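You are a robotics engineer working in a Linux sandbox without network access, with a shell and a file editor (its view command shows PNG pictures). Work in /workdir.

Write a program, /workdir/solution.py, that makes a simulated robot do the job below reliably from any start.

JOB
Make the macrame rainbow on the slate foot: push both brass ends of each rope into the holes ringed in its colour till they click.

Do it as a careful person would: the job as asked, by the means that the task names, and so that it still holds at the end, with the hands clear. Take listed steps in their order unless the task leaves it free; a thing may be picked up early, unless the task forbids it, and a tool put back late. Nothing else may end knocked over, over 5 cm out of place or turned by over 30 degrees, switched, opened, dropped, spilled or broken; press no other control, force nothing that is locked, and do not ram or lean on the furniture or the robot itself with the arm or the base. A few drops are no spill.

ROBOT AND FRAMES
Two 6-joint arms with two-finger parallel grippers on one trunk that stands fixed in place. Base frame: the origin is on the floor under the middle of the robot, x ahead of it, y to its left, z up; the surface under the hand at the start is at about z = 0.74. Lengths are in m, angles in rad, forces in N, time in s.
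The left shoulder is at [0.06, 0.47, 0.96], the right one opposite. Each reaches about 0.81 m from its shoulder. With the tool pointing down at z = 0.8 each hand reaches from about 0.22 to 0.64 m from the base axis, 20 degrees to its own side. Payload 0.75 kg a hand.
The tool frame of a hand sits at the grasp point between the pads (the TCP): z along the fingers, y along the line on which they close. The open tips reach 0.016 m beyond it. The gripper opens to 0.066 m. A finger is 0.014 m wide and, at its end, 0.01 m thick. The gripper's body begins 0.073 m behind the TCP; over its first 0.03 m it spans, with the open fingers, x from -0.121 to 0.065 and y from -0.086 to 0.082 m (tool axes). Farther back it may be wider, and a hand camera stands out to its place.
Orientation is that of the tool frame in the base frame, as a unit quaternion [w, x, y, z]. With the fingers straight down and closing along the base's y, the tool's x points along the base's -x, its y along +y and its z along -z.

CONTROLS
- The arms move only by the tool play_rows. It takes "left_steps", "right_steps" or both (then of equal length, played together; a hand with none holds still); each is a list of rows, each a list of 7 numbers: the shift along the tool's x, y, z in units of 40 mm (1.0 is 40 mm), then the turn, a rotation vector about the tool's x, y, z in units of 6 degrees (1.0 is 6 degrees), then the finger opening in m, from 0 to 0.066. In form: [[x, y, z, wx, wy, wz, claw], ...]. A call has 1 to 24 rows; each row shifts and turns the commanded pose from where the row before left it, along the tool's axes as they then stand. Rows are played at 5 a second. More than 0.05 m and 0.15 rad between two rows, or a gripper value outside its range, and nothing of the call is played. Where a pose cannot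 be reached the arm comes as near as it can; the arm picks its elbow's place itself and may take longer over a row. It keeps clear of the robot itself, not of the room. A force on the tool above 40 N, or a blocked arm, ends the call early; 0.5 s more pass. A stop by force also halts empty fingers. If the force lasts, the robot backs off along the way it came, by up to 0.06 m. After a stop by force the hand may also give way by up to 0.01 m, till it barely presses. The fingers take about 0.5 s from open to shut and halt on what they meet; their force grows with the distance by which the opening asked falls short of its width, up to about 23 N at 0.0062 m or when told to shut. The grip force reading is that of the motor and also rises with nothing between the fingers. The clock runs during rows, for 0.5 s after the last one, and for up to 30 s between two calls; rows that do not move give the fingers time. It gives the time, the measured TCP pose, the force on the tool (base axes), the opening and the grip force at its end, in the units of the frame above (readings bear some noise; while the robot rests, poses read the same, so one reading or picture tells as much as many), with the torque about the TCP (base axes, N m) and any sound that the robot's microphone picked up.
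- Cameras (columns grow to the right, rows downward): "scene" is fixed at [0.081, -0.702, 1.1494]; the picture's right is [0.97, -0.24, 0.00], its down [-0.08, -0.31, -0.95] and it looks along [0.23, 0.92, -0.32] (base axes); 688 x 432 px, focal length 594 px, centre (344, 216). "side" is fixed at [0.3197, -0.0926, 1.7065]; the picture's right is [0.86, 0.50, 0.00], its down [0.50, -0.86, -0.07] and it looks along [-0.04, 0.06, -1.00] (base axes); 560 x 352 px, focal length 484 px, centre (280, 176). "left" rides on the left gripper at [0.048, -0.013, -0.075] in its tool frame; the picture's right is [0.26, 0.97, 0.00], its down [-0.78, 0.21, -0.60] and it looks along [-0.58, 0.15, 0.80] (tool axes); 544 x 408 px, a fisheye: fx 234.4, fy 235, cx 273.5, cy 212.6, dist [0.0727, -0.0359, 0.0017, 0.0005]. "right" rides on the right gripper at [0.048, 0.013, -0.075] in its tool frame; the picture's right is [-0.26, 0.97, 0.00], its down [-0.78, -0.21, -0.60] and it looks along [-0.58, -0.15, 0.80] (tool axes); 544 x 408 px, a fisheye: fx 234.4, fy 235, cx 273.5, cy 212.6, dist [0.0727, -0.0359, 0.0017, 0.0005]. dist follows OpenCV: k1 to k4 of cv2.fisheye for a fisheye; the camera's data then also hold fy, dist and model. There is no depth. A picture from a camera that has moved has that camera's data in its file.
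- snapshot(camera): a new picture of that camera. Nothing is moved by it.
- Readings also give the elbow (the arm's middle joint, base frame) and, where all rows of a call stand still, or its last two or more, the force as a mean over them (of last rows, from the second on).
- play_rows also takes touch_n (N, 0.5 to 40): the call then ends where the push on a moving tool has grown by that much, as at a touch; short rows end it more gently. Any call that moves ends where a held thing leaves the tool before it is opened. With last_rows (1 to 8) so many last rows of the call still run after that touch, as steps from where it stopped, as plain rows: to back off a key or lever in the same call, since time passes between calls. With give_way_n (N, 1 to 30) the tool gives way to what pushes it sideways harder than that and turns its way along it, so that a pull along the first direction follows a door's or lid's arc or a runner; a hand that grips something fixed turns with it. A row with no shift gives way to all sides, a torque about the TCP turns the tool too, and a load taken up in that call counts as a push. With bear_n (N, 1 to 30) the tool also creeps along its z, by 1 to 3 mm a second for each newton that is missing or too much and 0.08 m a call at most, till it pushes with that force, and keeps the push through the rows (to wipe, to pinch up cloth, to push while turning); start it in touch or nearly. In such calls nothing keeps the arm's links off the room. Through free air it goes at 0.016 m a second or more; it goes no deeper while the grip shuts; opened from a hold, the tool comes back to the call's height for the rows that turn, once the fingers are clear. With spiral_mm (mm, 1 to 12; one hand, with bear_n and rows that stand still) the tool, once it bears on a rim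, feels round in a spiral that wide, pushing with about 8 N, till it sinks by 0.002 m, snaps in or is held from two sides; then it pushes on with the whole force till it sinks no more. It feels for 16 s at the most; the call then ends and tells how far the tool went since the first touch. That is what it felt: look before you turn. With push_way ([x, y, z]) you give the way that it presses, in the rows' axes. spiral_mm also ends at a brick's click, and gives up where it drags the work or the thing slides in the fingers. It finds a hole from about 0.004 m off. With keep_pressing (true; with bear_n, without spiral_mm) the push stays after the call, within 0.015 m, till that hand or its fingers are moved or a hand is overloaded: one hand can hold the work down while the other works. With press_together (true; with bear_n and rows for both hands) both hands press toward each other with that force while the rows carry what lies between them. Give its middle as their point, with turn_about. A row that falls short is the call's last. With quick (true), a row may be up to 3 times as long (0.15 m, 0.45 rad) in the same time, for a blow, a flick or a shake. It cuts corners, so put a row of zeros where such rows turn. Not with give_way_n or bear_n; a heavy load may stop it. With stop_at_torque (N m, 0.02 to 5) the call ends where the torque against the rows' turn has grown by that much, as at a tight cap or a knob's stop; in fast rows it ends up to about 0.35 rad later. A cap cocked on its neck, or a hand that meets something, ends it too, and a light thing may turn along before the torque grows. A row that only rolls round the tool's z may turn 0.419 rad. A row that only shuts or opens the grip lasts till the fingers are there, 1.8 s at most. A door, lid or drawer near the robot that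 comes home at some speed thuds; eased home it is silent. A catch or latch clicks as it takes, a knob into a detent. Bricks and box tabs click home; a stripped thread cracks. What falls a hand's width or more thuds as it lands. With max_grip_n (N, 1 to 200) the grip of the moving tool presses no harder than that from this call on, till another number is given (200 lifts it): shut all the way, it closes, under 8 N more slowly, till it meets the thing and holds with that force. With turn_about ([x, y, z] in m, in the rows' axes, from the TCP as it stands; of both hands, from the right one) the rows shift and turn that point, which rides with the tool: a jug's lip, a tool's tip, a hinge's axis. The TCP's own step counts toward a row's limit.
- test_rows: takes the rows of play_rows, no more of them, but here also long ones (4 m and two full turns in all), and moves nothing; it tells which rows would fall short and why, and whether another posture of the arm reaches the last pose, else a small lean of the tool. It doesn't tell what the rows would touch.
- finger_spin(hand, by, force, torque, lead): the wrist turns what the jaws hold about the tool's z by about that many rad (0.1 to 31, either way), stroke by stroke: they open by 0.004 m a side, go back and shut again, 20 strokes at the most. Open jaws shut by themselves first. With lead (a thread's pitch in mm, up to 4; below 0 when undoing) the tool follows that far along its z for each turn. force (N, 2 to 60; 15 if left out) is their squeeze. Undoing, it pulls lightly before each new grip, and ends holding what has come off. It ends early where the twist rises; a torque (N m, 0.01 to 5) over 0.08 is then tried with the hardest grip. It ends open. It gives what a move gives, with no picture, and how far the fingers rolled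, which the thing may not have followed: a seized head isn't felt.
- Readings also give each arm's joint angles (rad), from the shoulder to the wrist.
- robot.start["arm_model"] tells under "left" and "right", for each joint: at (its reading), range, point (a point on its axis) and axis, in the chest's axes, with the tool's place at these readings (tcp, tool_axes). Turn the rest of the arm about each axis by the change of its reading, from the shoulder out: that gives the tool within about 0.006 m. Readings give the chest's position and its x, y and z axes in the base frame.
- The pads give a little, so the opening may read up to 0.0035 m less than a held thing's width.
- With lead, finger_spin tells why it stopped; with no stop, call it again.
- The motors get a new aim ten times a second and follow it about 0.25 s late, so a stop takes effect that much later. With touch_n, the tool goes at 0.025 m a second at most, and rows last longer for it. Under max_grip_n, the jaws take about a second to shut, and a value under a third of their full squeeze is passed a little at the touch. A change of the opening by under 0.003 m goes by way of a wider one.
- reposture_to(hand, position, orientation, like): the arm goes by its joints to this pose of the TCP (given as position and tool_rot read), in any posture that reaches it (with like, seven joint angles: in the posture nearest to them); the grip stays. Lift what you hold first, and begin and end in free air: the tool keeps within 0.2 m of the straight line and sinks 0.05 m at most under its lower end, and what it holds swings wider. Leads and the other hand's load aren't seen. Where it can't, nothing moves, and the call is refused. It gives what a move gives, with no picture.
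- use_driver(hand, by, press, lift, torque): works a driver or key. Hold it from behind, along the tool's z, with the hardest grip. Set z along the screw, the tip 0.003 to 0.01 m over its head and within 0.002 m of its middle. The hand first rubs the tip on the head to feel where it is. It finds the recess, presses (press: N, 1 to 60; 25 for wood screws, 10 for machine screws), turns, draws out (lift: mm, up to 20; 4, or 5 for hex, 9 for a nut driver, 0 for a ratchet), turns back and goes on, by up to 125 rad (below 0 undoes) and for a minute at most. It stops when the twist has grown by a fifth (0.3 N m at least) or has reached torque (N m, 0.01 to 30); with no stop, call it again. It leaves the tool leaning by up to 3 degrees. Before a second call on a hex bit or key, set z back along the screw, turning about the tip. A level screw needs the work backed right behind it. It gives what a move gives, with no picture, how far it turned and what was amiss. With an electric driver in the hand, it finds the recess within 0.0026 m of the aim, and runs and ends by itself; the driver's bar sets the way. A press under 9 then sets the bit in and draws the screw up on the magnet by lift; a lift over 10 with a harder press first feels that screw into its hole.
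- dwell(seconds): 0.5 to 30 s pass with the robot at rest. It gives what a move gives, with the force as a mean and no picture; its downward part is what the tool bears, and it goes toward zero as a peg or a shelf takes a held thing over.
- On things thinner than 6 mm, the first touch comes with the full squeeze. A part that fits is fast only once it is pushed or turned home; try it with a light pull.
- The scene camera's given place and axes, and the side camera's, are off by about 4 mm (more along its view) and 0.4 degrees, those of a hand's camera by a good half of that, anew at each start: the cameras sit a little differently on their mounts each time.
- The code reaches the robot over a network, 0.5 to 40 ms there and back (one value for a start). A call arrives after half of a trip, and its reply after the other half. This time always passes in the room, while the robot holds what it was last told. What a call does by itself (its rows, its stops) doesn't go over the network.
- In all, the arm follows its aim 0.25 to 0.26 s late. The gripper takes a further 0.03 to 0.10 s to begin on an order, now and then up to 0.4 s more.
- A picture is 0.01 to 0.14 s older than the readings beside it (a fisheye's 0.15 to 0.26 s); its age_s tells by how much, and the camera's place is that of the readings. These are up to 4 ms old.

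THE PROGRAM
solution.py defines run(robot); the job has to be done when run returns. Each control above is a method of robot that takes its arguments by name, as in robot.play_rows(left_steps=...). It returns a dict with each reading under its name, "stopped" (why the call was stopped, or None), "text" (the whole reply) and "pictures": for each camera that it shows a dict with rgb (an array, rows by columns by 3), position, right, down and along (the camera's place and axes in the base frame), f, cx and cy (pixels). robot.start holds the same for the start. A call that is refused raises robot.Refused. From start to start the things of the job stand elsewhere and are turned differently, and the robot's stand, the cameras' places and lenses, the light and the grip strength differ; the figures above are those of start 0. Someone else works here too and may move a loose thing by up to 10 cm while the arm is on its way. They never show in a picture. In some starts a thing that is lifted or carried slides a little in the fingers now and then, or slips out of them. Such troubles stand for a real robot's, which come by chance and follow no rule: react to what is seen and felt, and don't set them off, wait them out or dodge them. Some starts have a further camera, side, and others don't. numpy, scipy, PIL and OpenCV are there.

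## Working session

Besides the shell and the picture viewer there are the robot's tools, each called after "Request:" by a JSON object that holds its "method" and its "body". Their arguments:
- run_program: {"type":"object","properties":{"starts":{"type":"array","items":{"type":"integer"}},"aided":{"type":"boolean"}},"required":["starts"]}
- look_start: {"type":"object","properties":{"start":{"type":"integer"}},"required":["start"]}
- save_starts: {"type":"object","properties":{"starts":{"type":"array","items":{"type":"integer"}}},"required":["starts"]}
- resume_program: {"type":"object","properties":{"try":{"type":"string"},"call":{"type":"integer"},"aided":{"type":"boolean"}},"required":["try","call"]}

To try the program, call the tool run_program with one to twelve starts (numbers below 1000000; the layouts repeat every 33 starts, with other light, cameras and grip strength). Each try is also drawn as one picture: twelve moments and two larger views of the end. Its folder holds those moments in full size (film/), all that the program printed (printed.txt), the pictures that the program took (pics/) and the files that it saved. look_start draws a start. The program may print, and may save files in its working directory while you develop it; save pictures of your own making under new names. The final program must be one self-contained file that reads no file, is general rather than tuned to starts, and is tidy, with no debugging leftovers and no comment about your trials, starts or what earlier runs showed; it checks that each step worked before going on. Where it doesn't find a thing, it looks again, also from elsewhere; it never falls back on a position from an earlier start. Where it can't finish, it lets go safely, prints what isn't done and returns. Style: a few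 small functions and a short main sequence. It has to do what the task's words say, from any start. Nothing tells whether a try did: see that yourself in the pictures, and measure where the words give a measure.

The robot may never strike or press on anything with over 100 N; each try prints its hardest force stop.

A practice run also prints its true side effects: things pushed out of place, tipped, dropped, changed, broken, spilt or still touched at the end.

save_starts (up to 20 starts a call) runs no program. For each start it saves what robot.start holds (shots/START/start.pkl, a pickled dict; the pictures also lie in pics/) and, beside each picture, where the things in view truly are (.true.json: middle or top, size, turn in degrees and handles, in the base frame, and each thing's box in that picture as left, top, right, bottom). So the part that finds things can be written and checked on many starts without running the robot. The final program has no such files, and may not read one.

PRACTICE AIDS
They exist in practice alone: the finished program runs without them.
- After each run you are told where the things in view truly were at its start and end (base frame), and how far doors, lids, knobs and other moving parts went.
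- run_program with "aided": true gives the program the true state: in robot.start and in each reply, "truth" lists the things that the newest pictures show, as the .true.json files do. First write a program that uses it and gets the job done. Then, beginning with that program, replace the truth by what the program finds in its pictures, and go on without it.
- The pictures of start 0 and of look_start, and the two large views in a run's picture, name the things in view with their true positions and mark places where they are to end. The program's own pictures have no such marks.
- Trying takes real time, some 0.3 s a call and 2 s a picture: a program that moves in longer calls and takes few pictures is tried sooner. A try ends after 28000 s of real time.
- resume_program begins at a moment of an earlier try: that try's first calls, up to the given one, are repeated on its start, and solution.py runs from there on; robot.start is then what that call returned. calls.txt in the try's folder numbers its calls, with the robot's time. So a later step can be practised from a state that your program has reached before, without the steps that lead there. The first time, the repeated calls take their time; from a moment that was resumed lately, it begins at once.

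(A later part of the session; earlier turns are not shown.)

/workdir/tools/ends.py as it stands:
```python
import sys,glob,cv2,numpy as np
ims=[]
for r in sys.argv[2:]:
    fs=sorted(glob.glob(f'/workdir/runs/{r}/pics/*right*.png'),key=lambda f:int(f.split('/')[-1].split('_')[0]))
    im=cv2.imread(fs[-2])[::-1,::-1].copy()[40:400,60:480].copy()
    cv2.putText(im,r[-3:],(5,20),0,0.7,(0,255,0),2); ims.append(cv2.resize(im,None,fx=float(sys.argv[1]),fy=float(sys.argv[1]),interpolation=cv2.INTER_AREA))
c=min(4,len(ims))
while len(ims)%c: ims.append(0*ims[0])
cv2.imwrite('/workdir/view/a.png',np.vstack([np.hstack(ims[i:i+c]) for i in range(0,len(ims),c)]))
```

View /workdir/view/a.png

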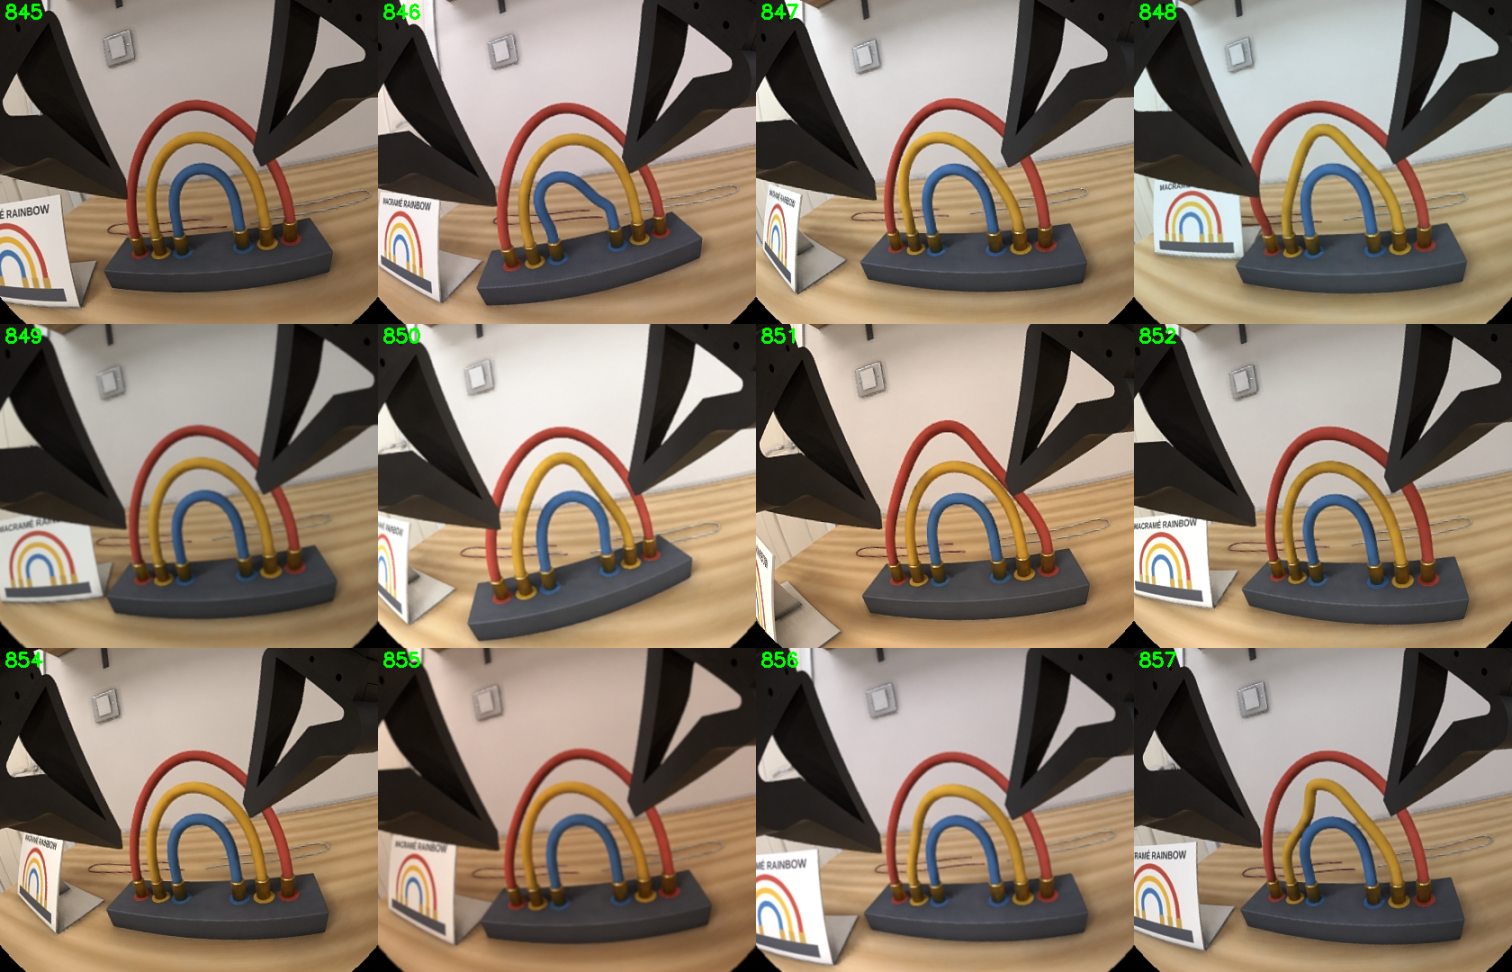

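Request:
{"method": "run_program", "body": {"starts": [858,859,860,863,864,865,866,867,868,869,870,871]}}

```text
start 858: the program ran to its end; ended at 747 s after 620 calls; force stops 0; side effects: none; picture: runs/075_start858/film.png
truly, at the start (base frame, m): blue rope middle [0.357, -0.038, 0.747]; blue rope brass end middle [0.352, 0.025, 0.748], turned -15.0 degrees; blue rope brass end middle [0.391, 0.016, 0.748], turned 168.0 degrees; yellow rope middle [0.242, -0.026, 0.757]; yellow rope brass end middle [0.26, 0.057, 0.748], turned -114.0 degrees; yellow rope brass end middle [0.305, 0.031, 0.748], turned 157.0 degrees; red rope middle [0.247, -0.117, 0.753]; red rope brass end middle [0.198, -0.015, 0.748], turned -154.0 degrees; red rope brass end middle [0.264, -0.019, 0.748], turned 178.0 degrees; slate rainbow foot middle [0.508, -0.08, 0.756], turned -107.0 degrees; white cord middle [0.616, -0.238, 0.741]; rainbow picture card middle [0.504, 0.179, 0.803], turned -79.0 degrees; maroon cord middle [0.616, 0.048, 0.741]
truly, at the end (base frame, m): blue rope middle [0.506, -0.081, 0.838]; blue rope brass end middle [0.496, -0.114, 0.778], turned -17.0 degrees; blue rope brass end middle [0.517, -0.046, 0.778], turned 10.0 degrees; yellow rope middle [0.497, -0.079, 0.854]; yellow rope brass end middle [0.488, -0.141, 0.778], turned -43.0 degrees; yellow rope brass end middle [0.526, -0.019, 0.778], turned -33.0 degrees; red rope middle [0.501, -0.075, 0.874]; red rope brass end middle [0.48, -0.168, 0.778], turned 12.0 degrees; red rope brass end middle [0.534, 0.007, 0.778], turned 2.0 degrees; slate rainbow foot middle [0.507, -0.08, 0.756], turned -107.0 degrees; white cord middle [0.616, -0.238, 0.741]; maroon cord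 middle [0.616, 0.048, 0.741]
red rope: the arm fell short: stopped in row 14 (right hand): the held thing left the tool; the commanded pose is now the measured one
blue rope: the pin sticks in its hole

start 859: the program ran to its end; ended at 742 s after 611 calls; force stops 0; side effects: none; picture: runs/075_start859/film.png
truly, at the start (base frame, m): blue rope middle [0.316, -0.084, 0.747]; blue rope brass end middle [0.315, -0.022, 0.748], turned -149.0 degrees; blue rope brass end middle [0.355, -0.033, 0.748], turned 162.0 degrees; yellow rope middle [0.3, -0.176, 0.75]; yellow rope brass end middle [0.274, -0.08, 0.748], turned 176.0 degrees; yellow rope brass end middle [0.384, -0.127, 0.75], turned 119.0 degrees; red rope middle [0.173, -0.249, 0.746]; red rope brass end middle [0.193, -0.146, 0.748], turned -103.0 degrees; red rope brass end middle [0.23, -0.16, 0.748], turned 158.0 degrees; rainbow picture card middle [0.468, 0.118, 0.803], turned -110.0 degrees; slate rainbow foot middle [0.448, -0.142, 0.756], turned -95.0 degrees; maroon cord middle [0.616, -0.002, 0.741]; white cord middle [0.616, -0.288, 0.741]
truly, at the end (base frame, m): blue rope middle [0.446, -0.145, 0.838]; blue rope brass end middle [0.441, -0.179, 0.778], turned -6.0 degrees; blue rope brass end middle [0.449, -0.108, 0.778], turned -7.0 degrees; yellow rope middle [0.435, -0.14, 0.855]; yellow rope brass end middle [0.438, -0.207, 0.778], turned -34.0 degrees; yellow rope brass end middle [0.452, -0.081, 0.778], turned -30.0 degrees; red rope middle [0.46, -0.144, 0.875]; red rope brass end middle [0.435, -0.235, 0.778], turned 28.0 degrees; red rope brass end middle [0.456, -0.053, 0.778], turned -9.0 degrees; slate rainbow foot middle [0.445, -0.144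, 0.756], turned -97.0 degrees; white cord middle [0.616, -0.288, 0.741]
red rope: the fingers closed on nothing, or on the wrong thing
yellow rope: something is in the fingers' way
yellow rope: something is in the fingers' way

start 860: the program ran to its end; ended at 556 s after 475 calls; force stops 0; side effects: none; picture: runs/075_start860/film.png
truly, at the start (base frame, m): blue rope middle [0.397, -0.155, 0.747]; blue rope brass end middle [0.382, -0.094, 0.748], turned -115.0 degrees; blue rope brass end middle [0.421, -0.096, 0.748], turned 177.0 degrees; yellow rope middle [0.346, -0.049, 0.747]; yellow rope brass end middle [0.338, 0.036, 0.748], turned -24.0 degrees; yellow rope brass end middle [0.377, 0.03, 0.748], turned 175.0 degrees; red rope middle [0.267, -0.077, 0.747]; red rope brass end middle [0.262, 0.028, 0.748], turned -3.0 degrees; red rope brass end middle [0.301, 0.025, 0.748], turned 174.0 degrees; rainbow picture card middle [0.425, 0.189, 0.803], turned -95.0 degrees; slate rainbow foot middle [0.512, -0.08, 0.756], turned -96.0 degrees; white cord middle [0.616, -0.238, 0.741]
truly, at the end (base frame, m): blue rope middle [0.51, -0.081, 0.838]; blue rope brass end middle [0.505, -0.116, 0.778], turned -6.0 degrees; blue rope brass end middle [0.514, -0.045, 0.778], turned -8.0 degrees; yellow rope middle [0.511, -0.08, 0.858]; yellow rope brass end middle [0.502, -0.144, 0.778], turned -7.0 degrees; yellow rope brass end middle [0.517, -0.017, 0.778], turned -4.0 degrees; red rope middle [0.521, -0.083, 0.876]; red rope brass end middle [0.499, -0.172, 0.778], turned 43.0 degrees; red rope brass end middle [0.52, 0.01, 0.779], turned 13.0 degrees; slate rainbow foot middle [0.51, -0.081, 0.756], turned -97.0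 degrees; white cord middle [0.616, -0.238, 0.741]; rainbow picture card middle [0.425, 0.189, 0.803], turned -95.0 degrees

start 863: the program ran to its end; ended at 705 s after 578 calls; force stops 0; side effects: none; picture: runs/075_start863/film.png
truly, at the start (base frame, m): blue rope middle [0.395, -0.128, 0.747]; blue rope brass end middle [0.351, -0.082, 0.748], turned 24.0 degrees; blue rope brass end middle [0.388, -0.065, 0.748], turned -154.0 degrees; yellow rope middle [0.29, -0.044, 0.747]; yellow rope brass end middle [0.277, 0.042, 0.748], turned -17.0 degrees; yellow rope brass end middle [0.316, 0.034, 0.748], turned 170.0 degrees; red rope middle [0.219, -0.093, 0.747]; red rope brass end middle [0.199, 0.009, 0.748], turned 8.0 degrees; red rope brass end middle [0.238, 0.014, 0.748], turned -173.0 degrees; slate rainbow foot middle [0.488, -0.136, 0.756], turned -96.0 degrees; rainbow picture card middle [0.466, 0.168, 0.803], turned -96.0 degrees; white cord middle [0.616, -0.238, 0.741]
truly, at the end (base frame, m): blue rope middle [0.488, -0.138, 0.838]; blue rope brass end middle [0.485, -0.172, 0.778], turned -4.0 degrees; blue rope brass end middle [0.492, -0.102, 0.778], turned 29.0 degrees; yellow rope middle [0.49, -0.132, 0.858]; yellow rope brass end middle [0.482, -0.2, 0.778], turned -5.0 degrees; yellow rope brass end middle [0.495, -0.074, 0.778], turned -5.0 degrees; red rope middle [0.507, -0.142, 0.874]; red rope brass end middle [0.479, -0.228, 0.778], turned 52.0 degrees; red rope brass end middle [0.498, -0.046, 0.779], turned -4.0 degrees; slate rainbow foot middle [0.488, -0.137, 0.756], turned -96.0 degrees; white cord middle [0.616, -0.238, 0.741]
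red rope: the plug slipped out of the fingers

start 864: the program ran to its end; ended at 720 s after 613 calls; force stops 0; side effects: none; picture: runs/075_start864/film.png
truly, at the start (base frame, m): blue rope middle [0.346, -0.134, 0.747]; blue rope brass end middle [0.337, -0.071, 0.748], turned 179.0 degrees; blue rope brass end middle [0.377, -0.079, 0.748], turned 169.0 degrees; yellow rope middle [0.283, -0.161, 0.753]; yellow rope brass end middle [0.265, -0.079, 0.748], turned -136.0 degrees; yellow rope brass end middle [0.305, -0.079, 0.748], turned -107.0 degrees; red rope middle [0.253, -0.107, 0.747]; red rope brass end middle [0.221, -0.006, 0.748], turned 7.0 degrees; red rope brass end middle [0.26, -0.001, 0.748], turned -174.0 degrees; slate rainbow foot middle [0.49, -0.129, 0.756], turned -68.0 degrees; rainbow picture card middle [0.46, 0.148, 0.803], turned -108.0 degrees; white cord middle [0.616, -0.288, 0.741]; maroon cord middle [0.616, -0.002, 0.741]
truly, at the end (base frame, m): blue rope middle [0.486, -0.13, 0.838]; blue rope brass end middle [0.499, -0.164, 0.778], turned 21.0 degrees; blue rope brass end middle [0.472, -0.098, 0.778], turned 27.0 degrees; yellow rope middle [0.48, -0.134, 0.857]; yellow rope brass end middle [0.51, -0.19, 0.778], turned 21.0 degrees; yellow rope brass end middle [0.462, -0.072, 0.778], turned 24.0 degrees; red rope middle [0.494, -0.126, 0.877]; red rope brass end middle [0.52, -0.216, 0.778], turned 51.0 degrees; red rope brass end middle [0.452, -0.046, 0.778], turned 22.0 degrees; slate rainbow foot middle [0.486, -0.131, 0.756], turned -68.0 degrees; white cord middle [0.616, -0.288, 0.741]
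yellow rope: the arm fell short: stopped in row 7 (right hand): the held thing left the tool; the commanded pose is now the measured one
yellow rope: the plug slipped out of the fingers

start 865: the program ran to its end; ended at 595 s after 509 calls; force stops 0; side effects: none; picture: runs/075_start865/film.png
truly, at the start (base frame, m): blue rope middle [0.413, -0.144, 0.747]; blue rope brass end middle [0.391, -0.085, 0.748], turned 179.0 degrees; blue rope brass end middle [0.431, -0.083, 0.748], turned -178.0 degrees; yellow rope middle [0.354, -0.096, 0.748]; yellow rope brass end middle [0.337, -0.013, 0.748], turned 180.0 degrees; yellow rope brass end middle [0.377, -0.012, 0.748], turned -179.0 degrees; red rope middle [0.293, -0.159, 0.747]; red rope brass end middle [0.256, -0.063, 0.748], turned 20.0 degrees; red rope brass end middle [0.294, -0.05, 0.748], turned -159.0 degrees; slate rainbow foot middle [0.515, -0.139, 0.756], turned -100.0 degrees; rainbow picture card middle [0.456, 0.158, 0.803], turned -92.0 degrees; white cord middle [0.666, -0.288, 0.741]; maroon cord middle [0.666, -0.002, 0.741]
truly, at the end (base frame, m): blue rope middle [0.512, -0.139, 0.838]; blue rope brass end middle [0.506, -0.174, 0.778], turned -14.0 degrees; blue rope brass end middle [0.519, -0.104, 0.778], turned 18.0 degrees; yellow rope middle [0.512, -0.141, 0.858]; yellow rope brass end middle [0.5, -0.202, 0.778], turned -12.0 degrees; yellow rope brass end middle [0.524, -0.077, 0.778], turned -9.0 degrees; red rope middle [0.531, -0.147, 0.873]; red rope brass end middle [0.495, -0.229, 0.778], turned 48.0 degrees; red rope brass end middle [0.53, -0.05, 0.778], turned -5.0 degrees; slate rainbow foot middle [0.512, -0.14, 0.756],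 turned -101.0 degrees; white cord middle [0.666, -0.288, 0.741]; rainbow picture card middle [0.456, 0.158, 0.803], turned -92.0 degrees; maroon cord middle [0.666, -0.002, 0.741]
yellow rope: something is in the fingers' way

start 866: the program ran to its end; ended at 565 s after 474 calls; force stops 0; side effects: none; picture: runs/075_start866/film.png
truly, at the start (base frame, m): blue rope middle [0.353, -0.089, 0.747]; blue rope brass end middle [0.333, -0.028, 0.748], turned -117.0 degrees; blue rope brass end middle [0.373, -0.028, 0.748], turned -179.0 degrees; yellow rope middle [0.331, -0.036, 0.752]; yellow rope brass end middle [0.311, 0.045, 0.748], turned 3.0 degrees; yellow rope brass end middle [0.351, 0.047, 0.748], turned -177.0 degrees; red rope middle [0.258, -0.115, 0.747]; red rope brass end middle [0.203, -0.025, 0.748], turned 22.0 degrees; red rope brass end middle [0.24, -0.011, 0.748], turned -160.0 degrees; slate rainbow foot middle [0.461, -0.093, 0.756], turned -99.0 degrees; rainbow picture card middle [0.488, 0.177, 0.803], turned -107.0 degrees; white cord middle [0.616, -0.238, 0.741]; maroon cord middle [0.616, 0.048, 0.741]
truly, at the end (base frame, m): blue rope middle [0.46, -0.094, 0.838]; blue rope brass end middle [0.452, -0.128, 0.778], turned -10.0 degrees; blue rope brass end middle [0.465, -0.058, 0.778], turned -7.0 degrees; yellow rope middle [0.453, -0.094, 0.857]; yellow rope brass end middle [0.447, -0.156, 0.778], turned -16.0 degrees; yellow rope brass end middle [0.47, -0.031, 0.778], turned -8.0 degrees; red rope middle [0.469, -0.095, 0.877]; red rope brass end middle [0.442, -0.183, 0.778], turned 8.0 degrees; red rope brass end middle [0.475, -0.003, 0.778], turned -12.0 degrees; slate rainbow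 foot middle [0.459, -0.093, 0.756], turned -100.0 degrees; white cord middle [0.616, -0.238, 0.741]; rainbow picture card middle [0.488, 0.177, 0.803], turned -107.0 degrees; maroon cord middle [0.616, 0.048, 0.741]

start 867: the program ran to its end; ended at 531 s after 462 calls; force stops 0; side effects: none; picture: runs/075_start867/film.png
truly, at the start (base frame, m): blue rope middle [0.382, -0.044, 0.747]; blue rope brass end middle [0.394, 0.019, 0.748], turned 158.0 degrees; blue rope brass end middle [0.428, -0.001, 0.748], turned 150.0 degrees; yellow rope middle [0.324, -0.044, 0.751]; yellow rope brass end middle [0.311, 0.038, 0.748], turned -160.0 degrees; yellow rope brass end middle [0.35, 0.038, 0.748], turned -165.0 degrees; red rope middle [0.244, -0.104, 0.747]; red rope brass end middle [0.221, -0.001, 0.748], turned 3.0 degrees; red rope brass end middle [0.261, 0.0, 0.748], turned -179.0 degrees; rainbow picture card middle [0.529, 0.144, 0.803], turned -85.0 degrees; slate rainbow foot middle [0.525, -0.122, 0.756], turned -91.0 degrees; maroon cord middle [0.616, 0.048, 0.741]
truly, at the end (base frame, m): blue rope middle [0.522, -0.122, 0.838]; blue rope brass end middle [0.52, -0.159, 0.778], turned -2.0 degrees; blue rope brass end middle [0.522, -0.088, 0.778], turned 0.0 degrees; yellow rope middle [0.516, -0.126, 0.857]; yellow rope brass end middle [0.519, -0.187, 0.778], turned -10.0 degrees; yellow rope brass end middle [0.523, -0.059, 0.778], turned -1.0 degrees; red rope middle [0.532, -0.123, 0.876]; red rope brass end middle [0.518, -0.215, 0.778], turned 34.0 degrees; red rope brass end middle [0.524, -0.032, 0.778], turned 0.0 degrees; slate rainbow foot middle [0.521, -0.123, 0.756], turned -92.0 degrees

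start 868: the program ran to its end; ended at 742 s after 610 calls; force stops 0; side effects: none; picture: runs/075_start868/film.png
truly, at the start (base frame, m): blue rope middle [0.343, 0.016, 0.747]; blue rope brass end middle [0.346, 0.081, 0.748], turned -31.0 degrees; blue rope brass end middle [0.382, 0.063, 0.748], turned 155.0 degrees; yellow rope middle [0.289, -0.056, 0.753]; yellow rope brass end middle [0.265, 0.021, 0.748], turned -3.0 degrees; yellow rope brass end middle [0.305, 0.021, 0.748], turned -175.0 degrees; red rope middle [0.221, -0.101, 0.747]; red rope brass end middle [0.19, 0.0, 0.748], turned 9.0 degrees; red rope brass end middle [0.229, 0.004, 0.748], turned -174.0 degrees; slate rainbow foot middle [0.461, -0.052, 0.756], turned -90.0 degrees; rainbow picture card middle [0.518, 0.2, 0.803], turned -87.0 degrees
truly, at the end (base frame, m): blue rope middle [0.45, -0.05, 0.837]; blue rope brass end middle [0.458, -0.089, 0.778], turned 0.0 degrees; blue rope brass end middle [0.46, -0.017, 0.778], turned 32.0 degrees; yellow rope middle [0.468, -0.05, 0.843]; yellow rope brass end middle [0.459, -0.116, 0.778], turned -1.0 degrees; yellow rope brass end middle [0.461, 0.011, 0.778], turned 8.0 degrees; red rope middle [0.466, -0.053, 0.877]; red rope brass end middle [0.458, -0.144, 0.779], turned 5.0 degrees; red rope brass end middle [0.462, 0.039, 0.779], turned -4.0 degrees; slate rainbow foot middle [0.46, -0.053, 0.756], turned -91.0 degrees
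red rope: the plug slipped out of the fingers

start 869: the program ran to its end; ended at 609 s after 512 calls; force stops 0; side effects: none; picture: runs/075_start869/film.png
truly, at the start (base frame, m): blue rope middle [0.368, -0.187, 0.747]; blue rope brass end middle [0.407, -0.137, 0.748], turned -16.0 degrees; blue rope brass end middle [0.369, -0.123, 0.748], turned -22.0 degrees; yellow rope middle [0.343, -0.065, 0.747]; yellow rope brass end middle [0.353, 0.019, 0.748], turned -20.0 degrees; yellow rope brass end middle [0.391, 0.006, 0.748], turned -20.0 degrees; red rope middle [0.275, -0.155, 0.747]; red rope brass end middle [0.244, -0.055, 0.748], turned 8.0 degrees; red rope brass end middle [0.283, -0.05, 0.748], turned -174.0 degrees; rainbow picture card middle [0.514, 0.127, 0.803], turned -81.0 degrees; slate rainbow foot middle [0.506, -0.17, 0.756], turned -110.0 degrees; white cord middle [0.616, -0.288, 0.741]; maroon cord middle [0.616, -0.002, 0.741]
truly, at the end (base frame, m): blue rope middle [0.504, -0.171, 0.838]; blue rope brass end middle [0.517, -0.137, 0.778], turned 159.0 degrees; blue rope brass end middle [0.492, -0.204, 0.778], turned 158.0 degrees; yellow rope middle [0.505, -0.171, 0.858]; yellow rope brass end middle [0.482, -0.23, 0.778], turned -14.0 degrees; yellow rope brass end middle [0.527, -0.111, 0.778], turned -18.0 degrees; red rope middle [0.514, -0.173, 0.877]; red rope brass end middle [0.473, -0.256, 0.778], turned 6.0 degrees; red rope brass end middle [0.537, -0.085, 0.778], turned -21.0 degrees; slate rainbow foot middle [0.505, -0.17, 0.756], turned -111.0 degrees; white cord middle [0.616, -0.288, 0.741]
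yellow rope: no loose end can be gripped

start 870: the program ran to its end; ended at 536 s after 469 calls; force stops 0; side effects: none; picture: runs/075_start870/film.png
truly, at the start (base frame, m): blue rope middle [0.368, -0.184, 0.747]; blue rope brass end middle [0.337, -0.129, 0.748], turned 10.0 degrees; blue rope brass end middle [0.376, -0.121, 0.748], turned -167.0 degrees; yellow rope middle [0.339, -0.016, 0.747]; yellow rope brass end middle [0.294, 0.055, 0.748], turned 4.0 degrees; yellow rope brass end middle [0.331, 0.068, 0.748], turned -158.0 degrees; red rope middle [0.271, -0.068, 0.747]; red rope brass end middle [0.213, 0.019, 0.748], turned 25.0 degrees; red rope brass end middle [0.249, 0.035, 0.748], turned -157.0 degrees; rainbow picture card middle [0.445, 0.134, 0.803], turned -100.0 degrees; slate rainbow foot middle [0.467, -0.13, 0.756], turned -98.0 degrees; maroon cord middle [0.616, 0.048, 0.741]; white cord middle [0.616, -0.238, 0.741]
truly, at the end (base frame, m): blue rope middle [0.466, -0.131, 0.838]; blue rope brass end middle [0.46, -0.166, 0.778], turned -9.0 degrees; blue rope brass end middle [0.471, -0.095, 0.778], turned -4.0 degrees; yellow rope middle [0.468, -0.131, 0.858]; yellow rope brass end middle [0.456, -0.193, 0.778], turned -6.0 degrees; yellow rope brass end middle [0.475, -0.068, 0.778], turned -23.0 degrees; red rope middle [0.476, -0.132, 0.876]; red rope brass end middle [0.452, -0.221, 0.778], turned 25.0 degrees; red rope brass end middle [0.479, -0.04, 0.779], turned -4.0 degrees; slate rainbow foot middle [0.465, -0.131, 0.756], turned -99.0 degrees; white cord middle [0.616, -0.238, 0.741]

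start 871: the program ran to its end; ended at 747 s after 623 calls; force stops 0; side effects: none; picture: runs/075_start871/film.png
truly, at the start (base frame, m): blue rope middle [0.382, -0.002, 0.747]; blue rope brass end middle [0.338, 0.044, 0.748], turned 24.0 degrees; blue rope brass end middle [0.374, 0.061, 0.748], turned -154.0 degrees; yellow rope middle [0.291, -0.096, 0.747]; yellow rope brass end middle [0.284, -0.012, 0.748], turned -18.0 degrees; yellow rope brass end middle [0.323, -0.017, 0.748], turned 175.0 degrees; red rope middle [0.198, -0.035, 0.747]; red rope brass end middle [0.217, 0.069, 0.748], turned -19.0 degrees; red rope brass end middle [0.254, 0.054, 0.748], turned 158.0 degrees; rainbow picture card middle [0.464, 0.206, 0.803], turned -94.0 degrees; slate rainbow foot middle [0.46, -0.059, 0.756], turned -84.0 degrees; maroon cord middle [0.616, 0.048, 0.741]; white cord middle [0.616, -0.238, 0.741]
truly, at the end (base frame, m): blue rope middle [0.458, -0.06, 0.838]; blue rope brass end middle [0.46, -0.095, 0.778], turned 7.0 degrees; blue rope brass end middle [0.455, -0.024, 0.778], turned 3.0 degrees; yellow rope middle [0.459, -0.06, 0.858]; yellow rope brass end middle [0.462, -0.123, 0.778], turned 8.0 degrees; yellow rope brass end middle [0.452, 0.004, 0.778], turned 7.0 degrees; red rope middle [0.463, -0.059, 0.877]; red rope brass end middle [0.465, -0.151, 0.778], turned 10.0 degrees; red rope brass end middle [0.45, 0.032, 0.778], turned 6.0 degrees; slate rainbow foot middle [0.457, -0.059, 0.756], turned -85.0 degrees; white cord middle [0.616, -0.238, 0.741]; rainbow picture card middle [0.464, 0.206, 0.803], turned -94.0 degrees
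red rope: the arm fell short: stopped in row 1 (right hand): the held thing left the tool; the commanded pose is now the measured one
yellow rope: no loose end can be gripped
yellow rope: something is in the fingers' way
```

```bash
cd /workdir; head -c 1200 runs/074_start845/calls.txt; echo; for d in runs/073_* runs/074_* runs/075_*; do echo "$d clicks: $(grep -ci click $d/calls.txt) thuds: $(grep -ci thud $d/calls.txt)"; done
```

```text
1 3.3 s play_rows
2 3.4 s snapshot
3 4.9 s reposture_to
4 5.6 s play_rows
5 5.7 s snapshot
6 7.2 s reposture_to
7 7.9 s play_rows
8 7.9 s snapshot
9 9.2 s reposture_to
10 9.9 s play_rows
11 9.9 s snapshot
12 11.2 s reposture_to
13 12.4 s reposture_to
14 13.2 s play_rows
15 13.2 s snapshot
16 15.1 s reposture_to
17 16.6 s reposture_to
18 17.3 s play_rows
19 17.3 s snapshot
20 18.9 s reposture_to
21 19.6 s play_rows
22 19.6 s snapshot
23 20.8 s reposture_to
24 21.5 s play_rows
25 21.5 s snapshot
26 23.5 s reposture_to
27 24.2 s play_rows
28 24.2 s snapshot
29 26.0 s reposture_to
30 26.7 s play_rows
31 26.7 s snapshot
32 28.2 s reposture_to
33 28.9 s play_rows
34 28.9 s snapshot
35 34.5 s reposture_to
36 36.1 s reposture_to
37 36.8 s play_rows
38 36.8 s snapshot
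39 39.0 s play_rows
40 40.6 s play_rows
41 42.1 s play_rows
42 42.1 s snapshot
43 43.7 s play_rows
44 46.0 s play_rows
45 46.7 s reposture_to
46 48.0 s play_rows
47 48.0 s snapshot
48 50.4 s play_rows
49 50.4 s snapshot
50 52.0 s reposture_to
51 52.7 s play_rows
52 54.5 s reposture_to
53 56.0 s reposture_to
54 56.7 s play_rows
55 57.5 s reposture_to
56 58.4 s reposture_to
57 59.2 s reposture_to
58 60.1 s reposture_to
59 60.8 s
runs/073_start836 clicks: 0 thuds: 0
runs/073_start837 clicks: 0 thuds: 0
runs/073_start838 clicks: 0 thuds: 0
runs/073_start839 clicks: 0 thuds: 0
runs/073_start840 clicks: 0 thuds: 0
runs/073_start841 clicks: 0 thuds: 0
runs/073_start842 clicks: 0 thuds: 0
runs/073_start843 clicks: 0 thuds: 0
runs/073_start844 clicks: 0 thuds: 0
runs/073_start853 clicks: 0 thuds: 0
runs/073_start861 clicks: 0 thuds: 0
runs/073_start862 clicks: 0 thuds: 0
runs/074_start845 clicks: 0 thuds: 0
runs/074_start846 clicks: 0 thuds: 0
runs/074_start847 clicks: 0 thuds: 0
runs/074_start848 clicks: 0 thuds: 0
runs/074_start849 clicks: 0 thuds: 0
runs/074_start850 clicks: 0 thuds: 0
runs/074_start851 clicks: 0 thuds: 0
runs/074_start852 clicks: 0 thuds: 0
runs/074_start854 clicks: 0 thuds: 0
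runs/074_start855 clicks: 0 thuds: 0
runs/074_start856 clicks: 0 thuds: 0
runs/074_start857 clicks: 0 thuds: 0
runs/075_start858 clicks: 0 thuds: 0
runs/075_start859 clicks: 0 thuds: 0
runs/075_start860 clicks: 0 thuds: 0
runs/075_start863 clicks: 0 thuds: 0
runs/075_start864 clicks: 0 thuds: 0
runs/075_start865 clicks: 0 thuds: 0
runs/075_start866 clicks: 0 thuds: 0
runs/075_start867 clicks: 0 thuds: 0
runs/075_start868 clicks: 0 thuds: 0
runs/075_start869 clicks: 0 thuds: 0
runs/075_start870 clicks: 0 thuds: 0
runs/075_start871 clicks: 0 thuds: 0
```

```bash
cd /workdir && python tools/ends.py 0.9 075_start858 075_start859 075_start860 075_start863 075_start864 075_start865 075_start866 075_start867 075_start868 075_start869 075_start870 075_start871; grep -n -i "click" solution.py
```

```text
718:    `unsure` is the hole, if any, where a plug may have been left short of its click, `regrips` counts the fresh
719:    holds taken there, and `unclicked` holds the holes given up on. `tried` holds the tool poses of the grasps
725:        self.seated, self.unclicked, self.regrips = {colour: set() for colour in HOLE_OFFSET}, set(), 0
727:    def mark_seated(self, colour, side, clicked=True):
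729:        self.unclicked = self.unclicked - {(colour, side)} if clicked else self.unclicked | {(colour, side)}
841:        self.robot, self.opening, self.clicked = robot, WIDE_OPEN, False
855:        self.clicked |= "snap" in str(reply.get("heard"))
1452:    return not (arm.read(reply)["stopped"] or arm.clicked or arm.width < 0.0125)
1456:    """Push the pin down ever harder till it clicks, rocking it if it sticks.
1465:    if arm.clicked and arm.width > 0.0125:
1480:    """Press a plug that stands in its hole. Returns whether it clicked and then bore a light pull."""
1482:    if arm.width < 0.0125 and not arm.clicked:
1484:    return arm.clicked and resists_pull(arm)
1488:    """Let go of a plug that sticks in its hole short of the click, to take a fresh hold of it later."""
1504:    arm.clicked = False
1599:        if arm.opening < WIDE_OPEN and (step is not set_down or arm.opening < 0.006 < arm.width and not arm.clicked):
1646:    arm.clicked, arm.room.regrips, arm.room.origin = False, 0, None
1684:        room.mark_seated(*room.unsure, clicked=arm.clicked)
1723:    for colour, _ in arm.room.unclicked:
1724:        print(f"Not done: an end of the {colour} rope stands in its hole but has not clicked.")
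```

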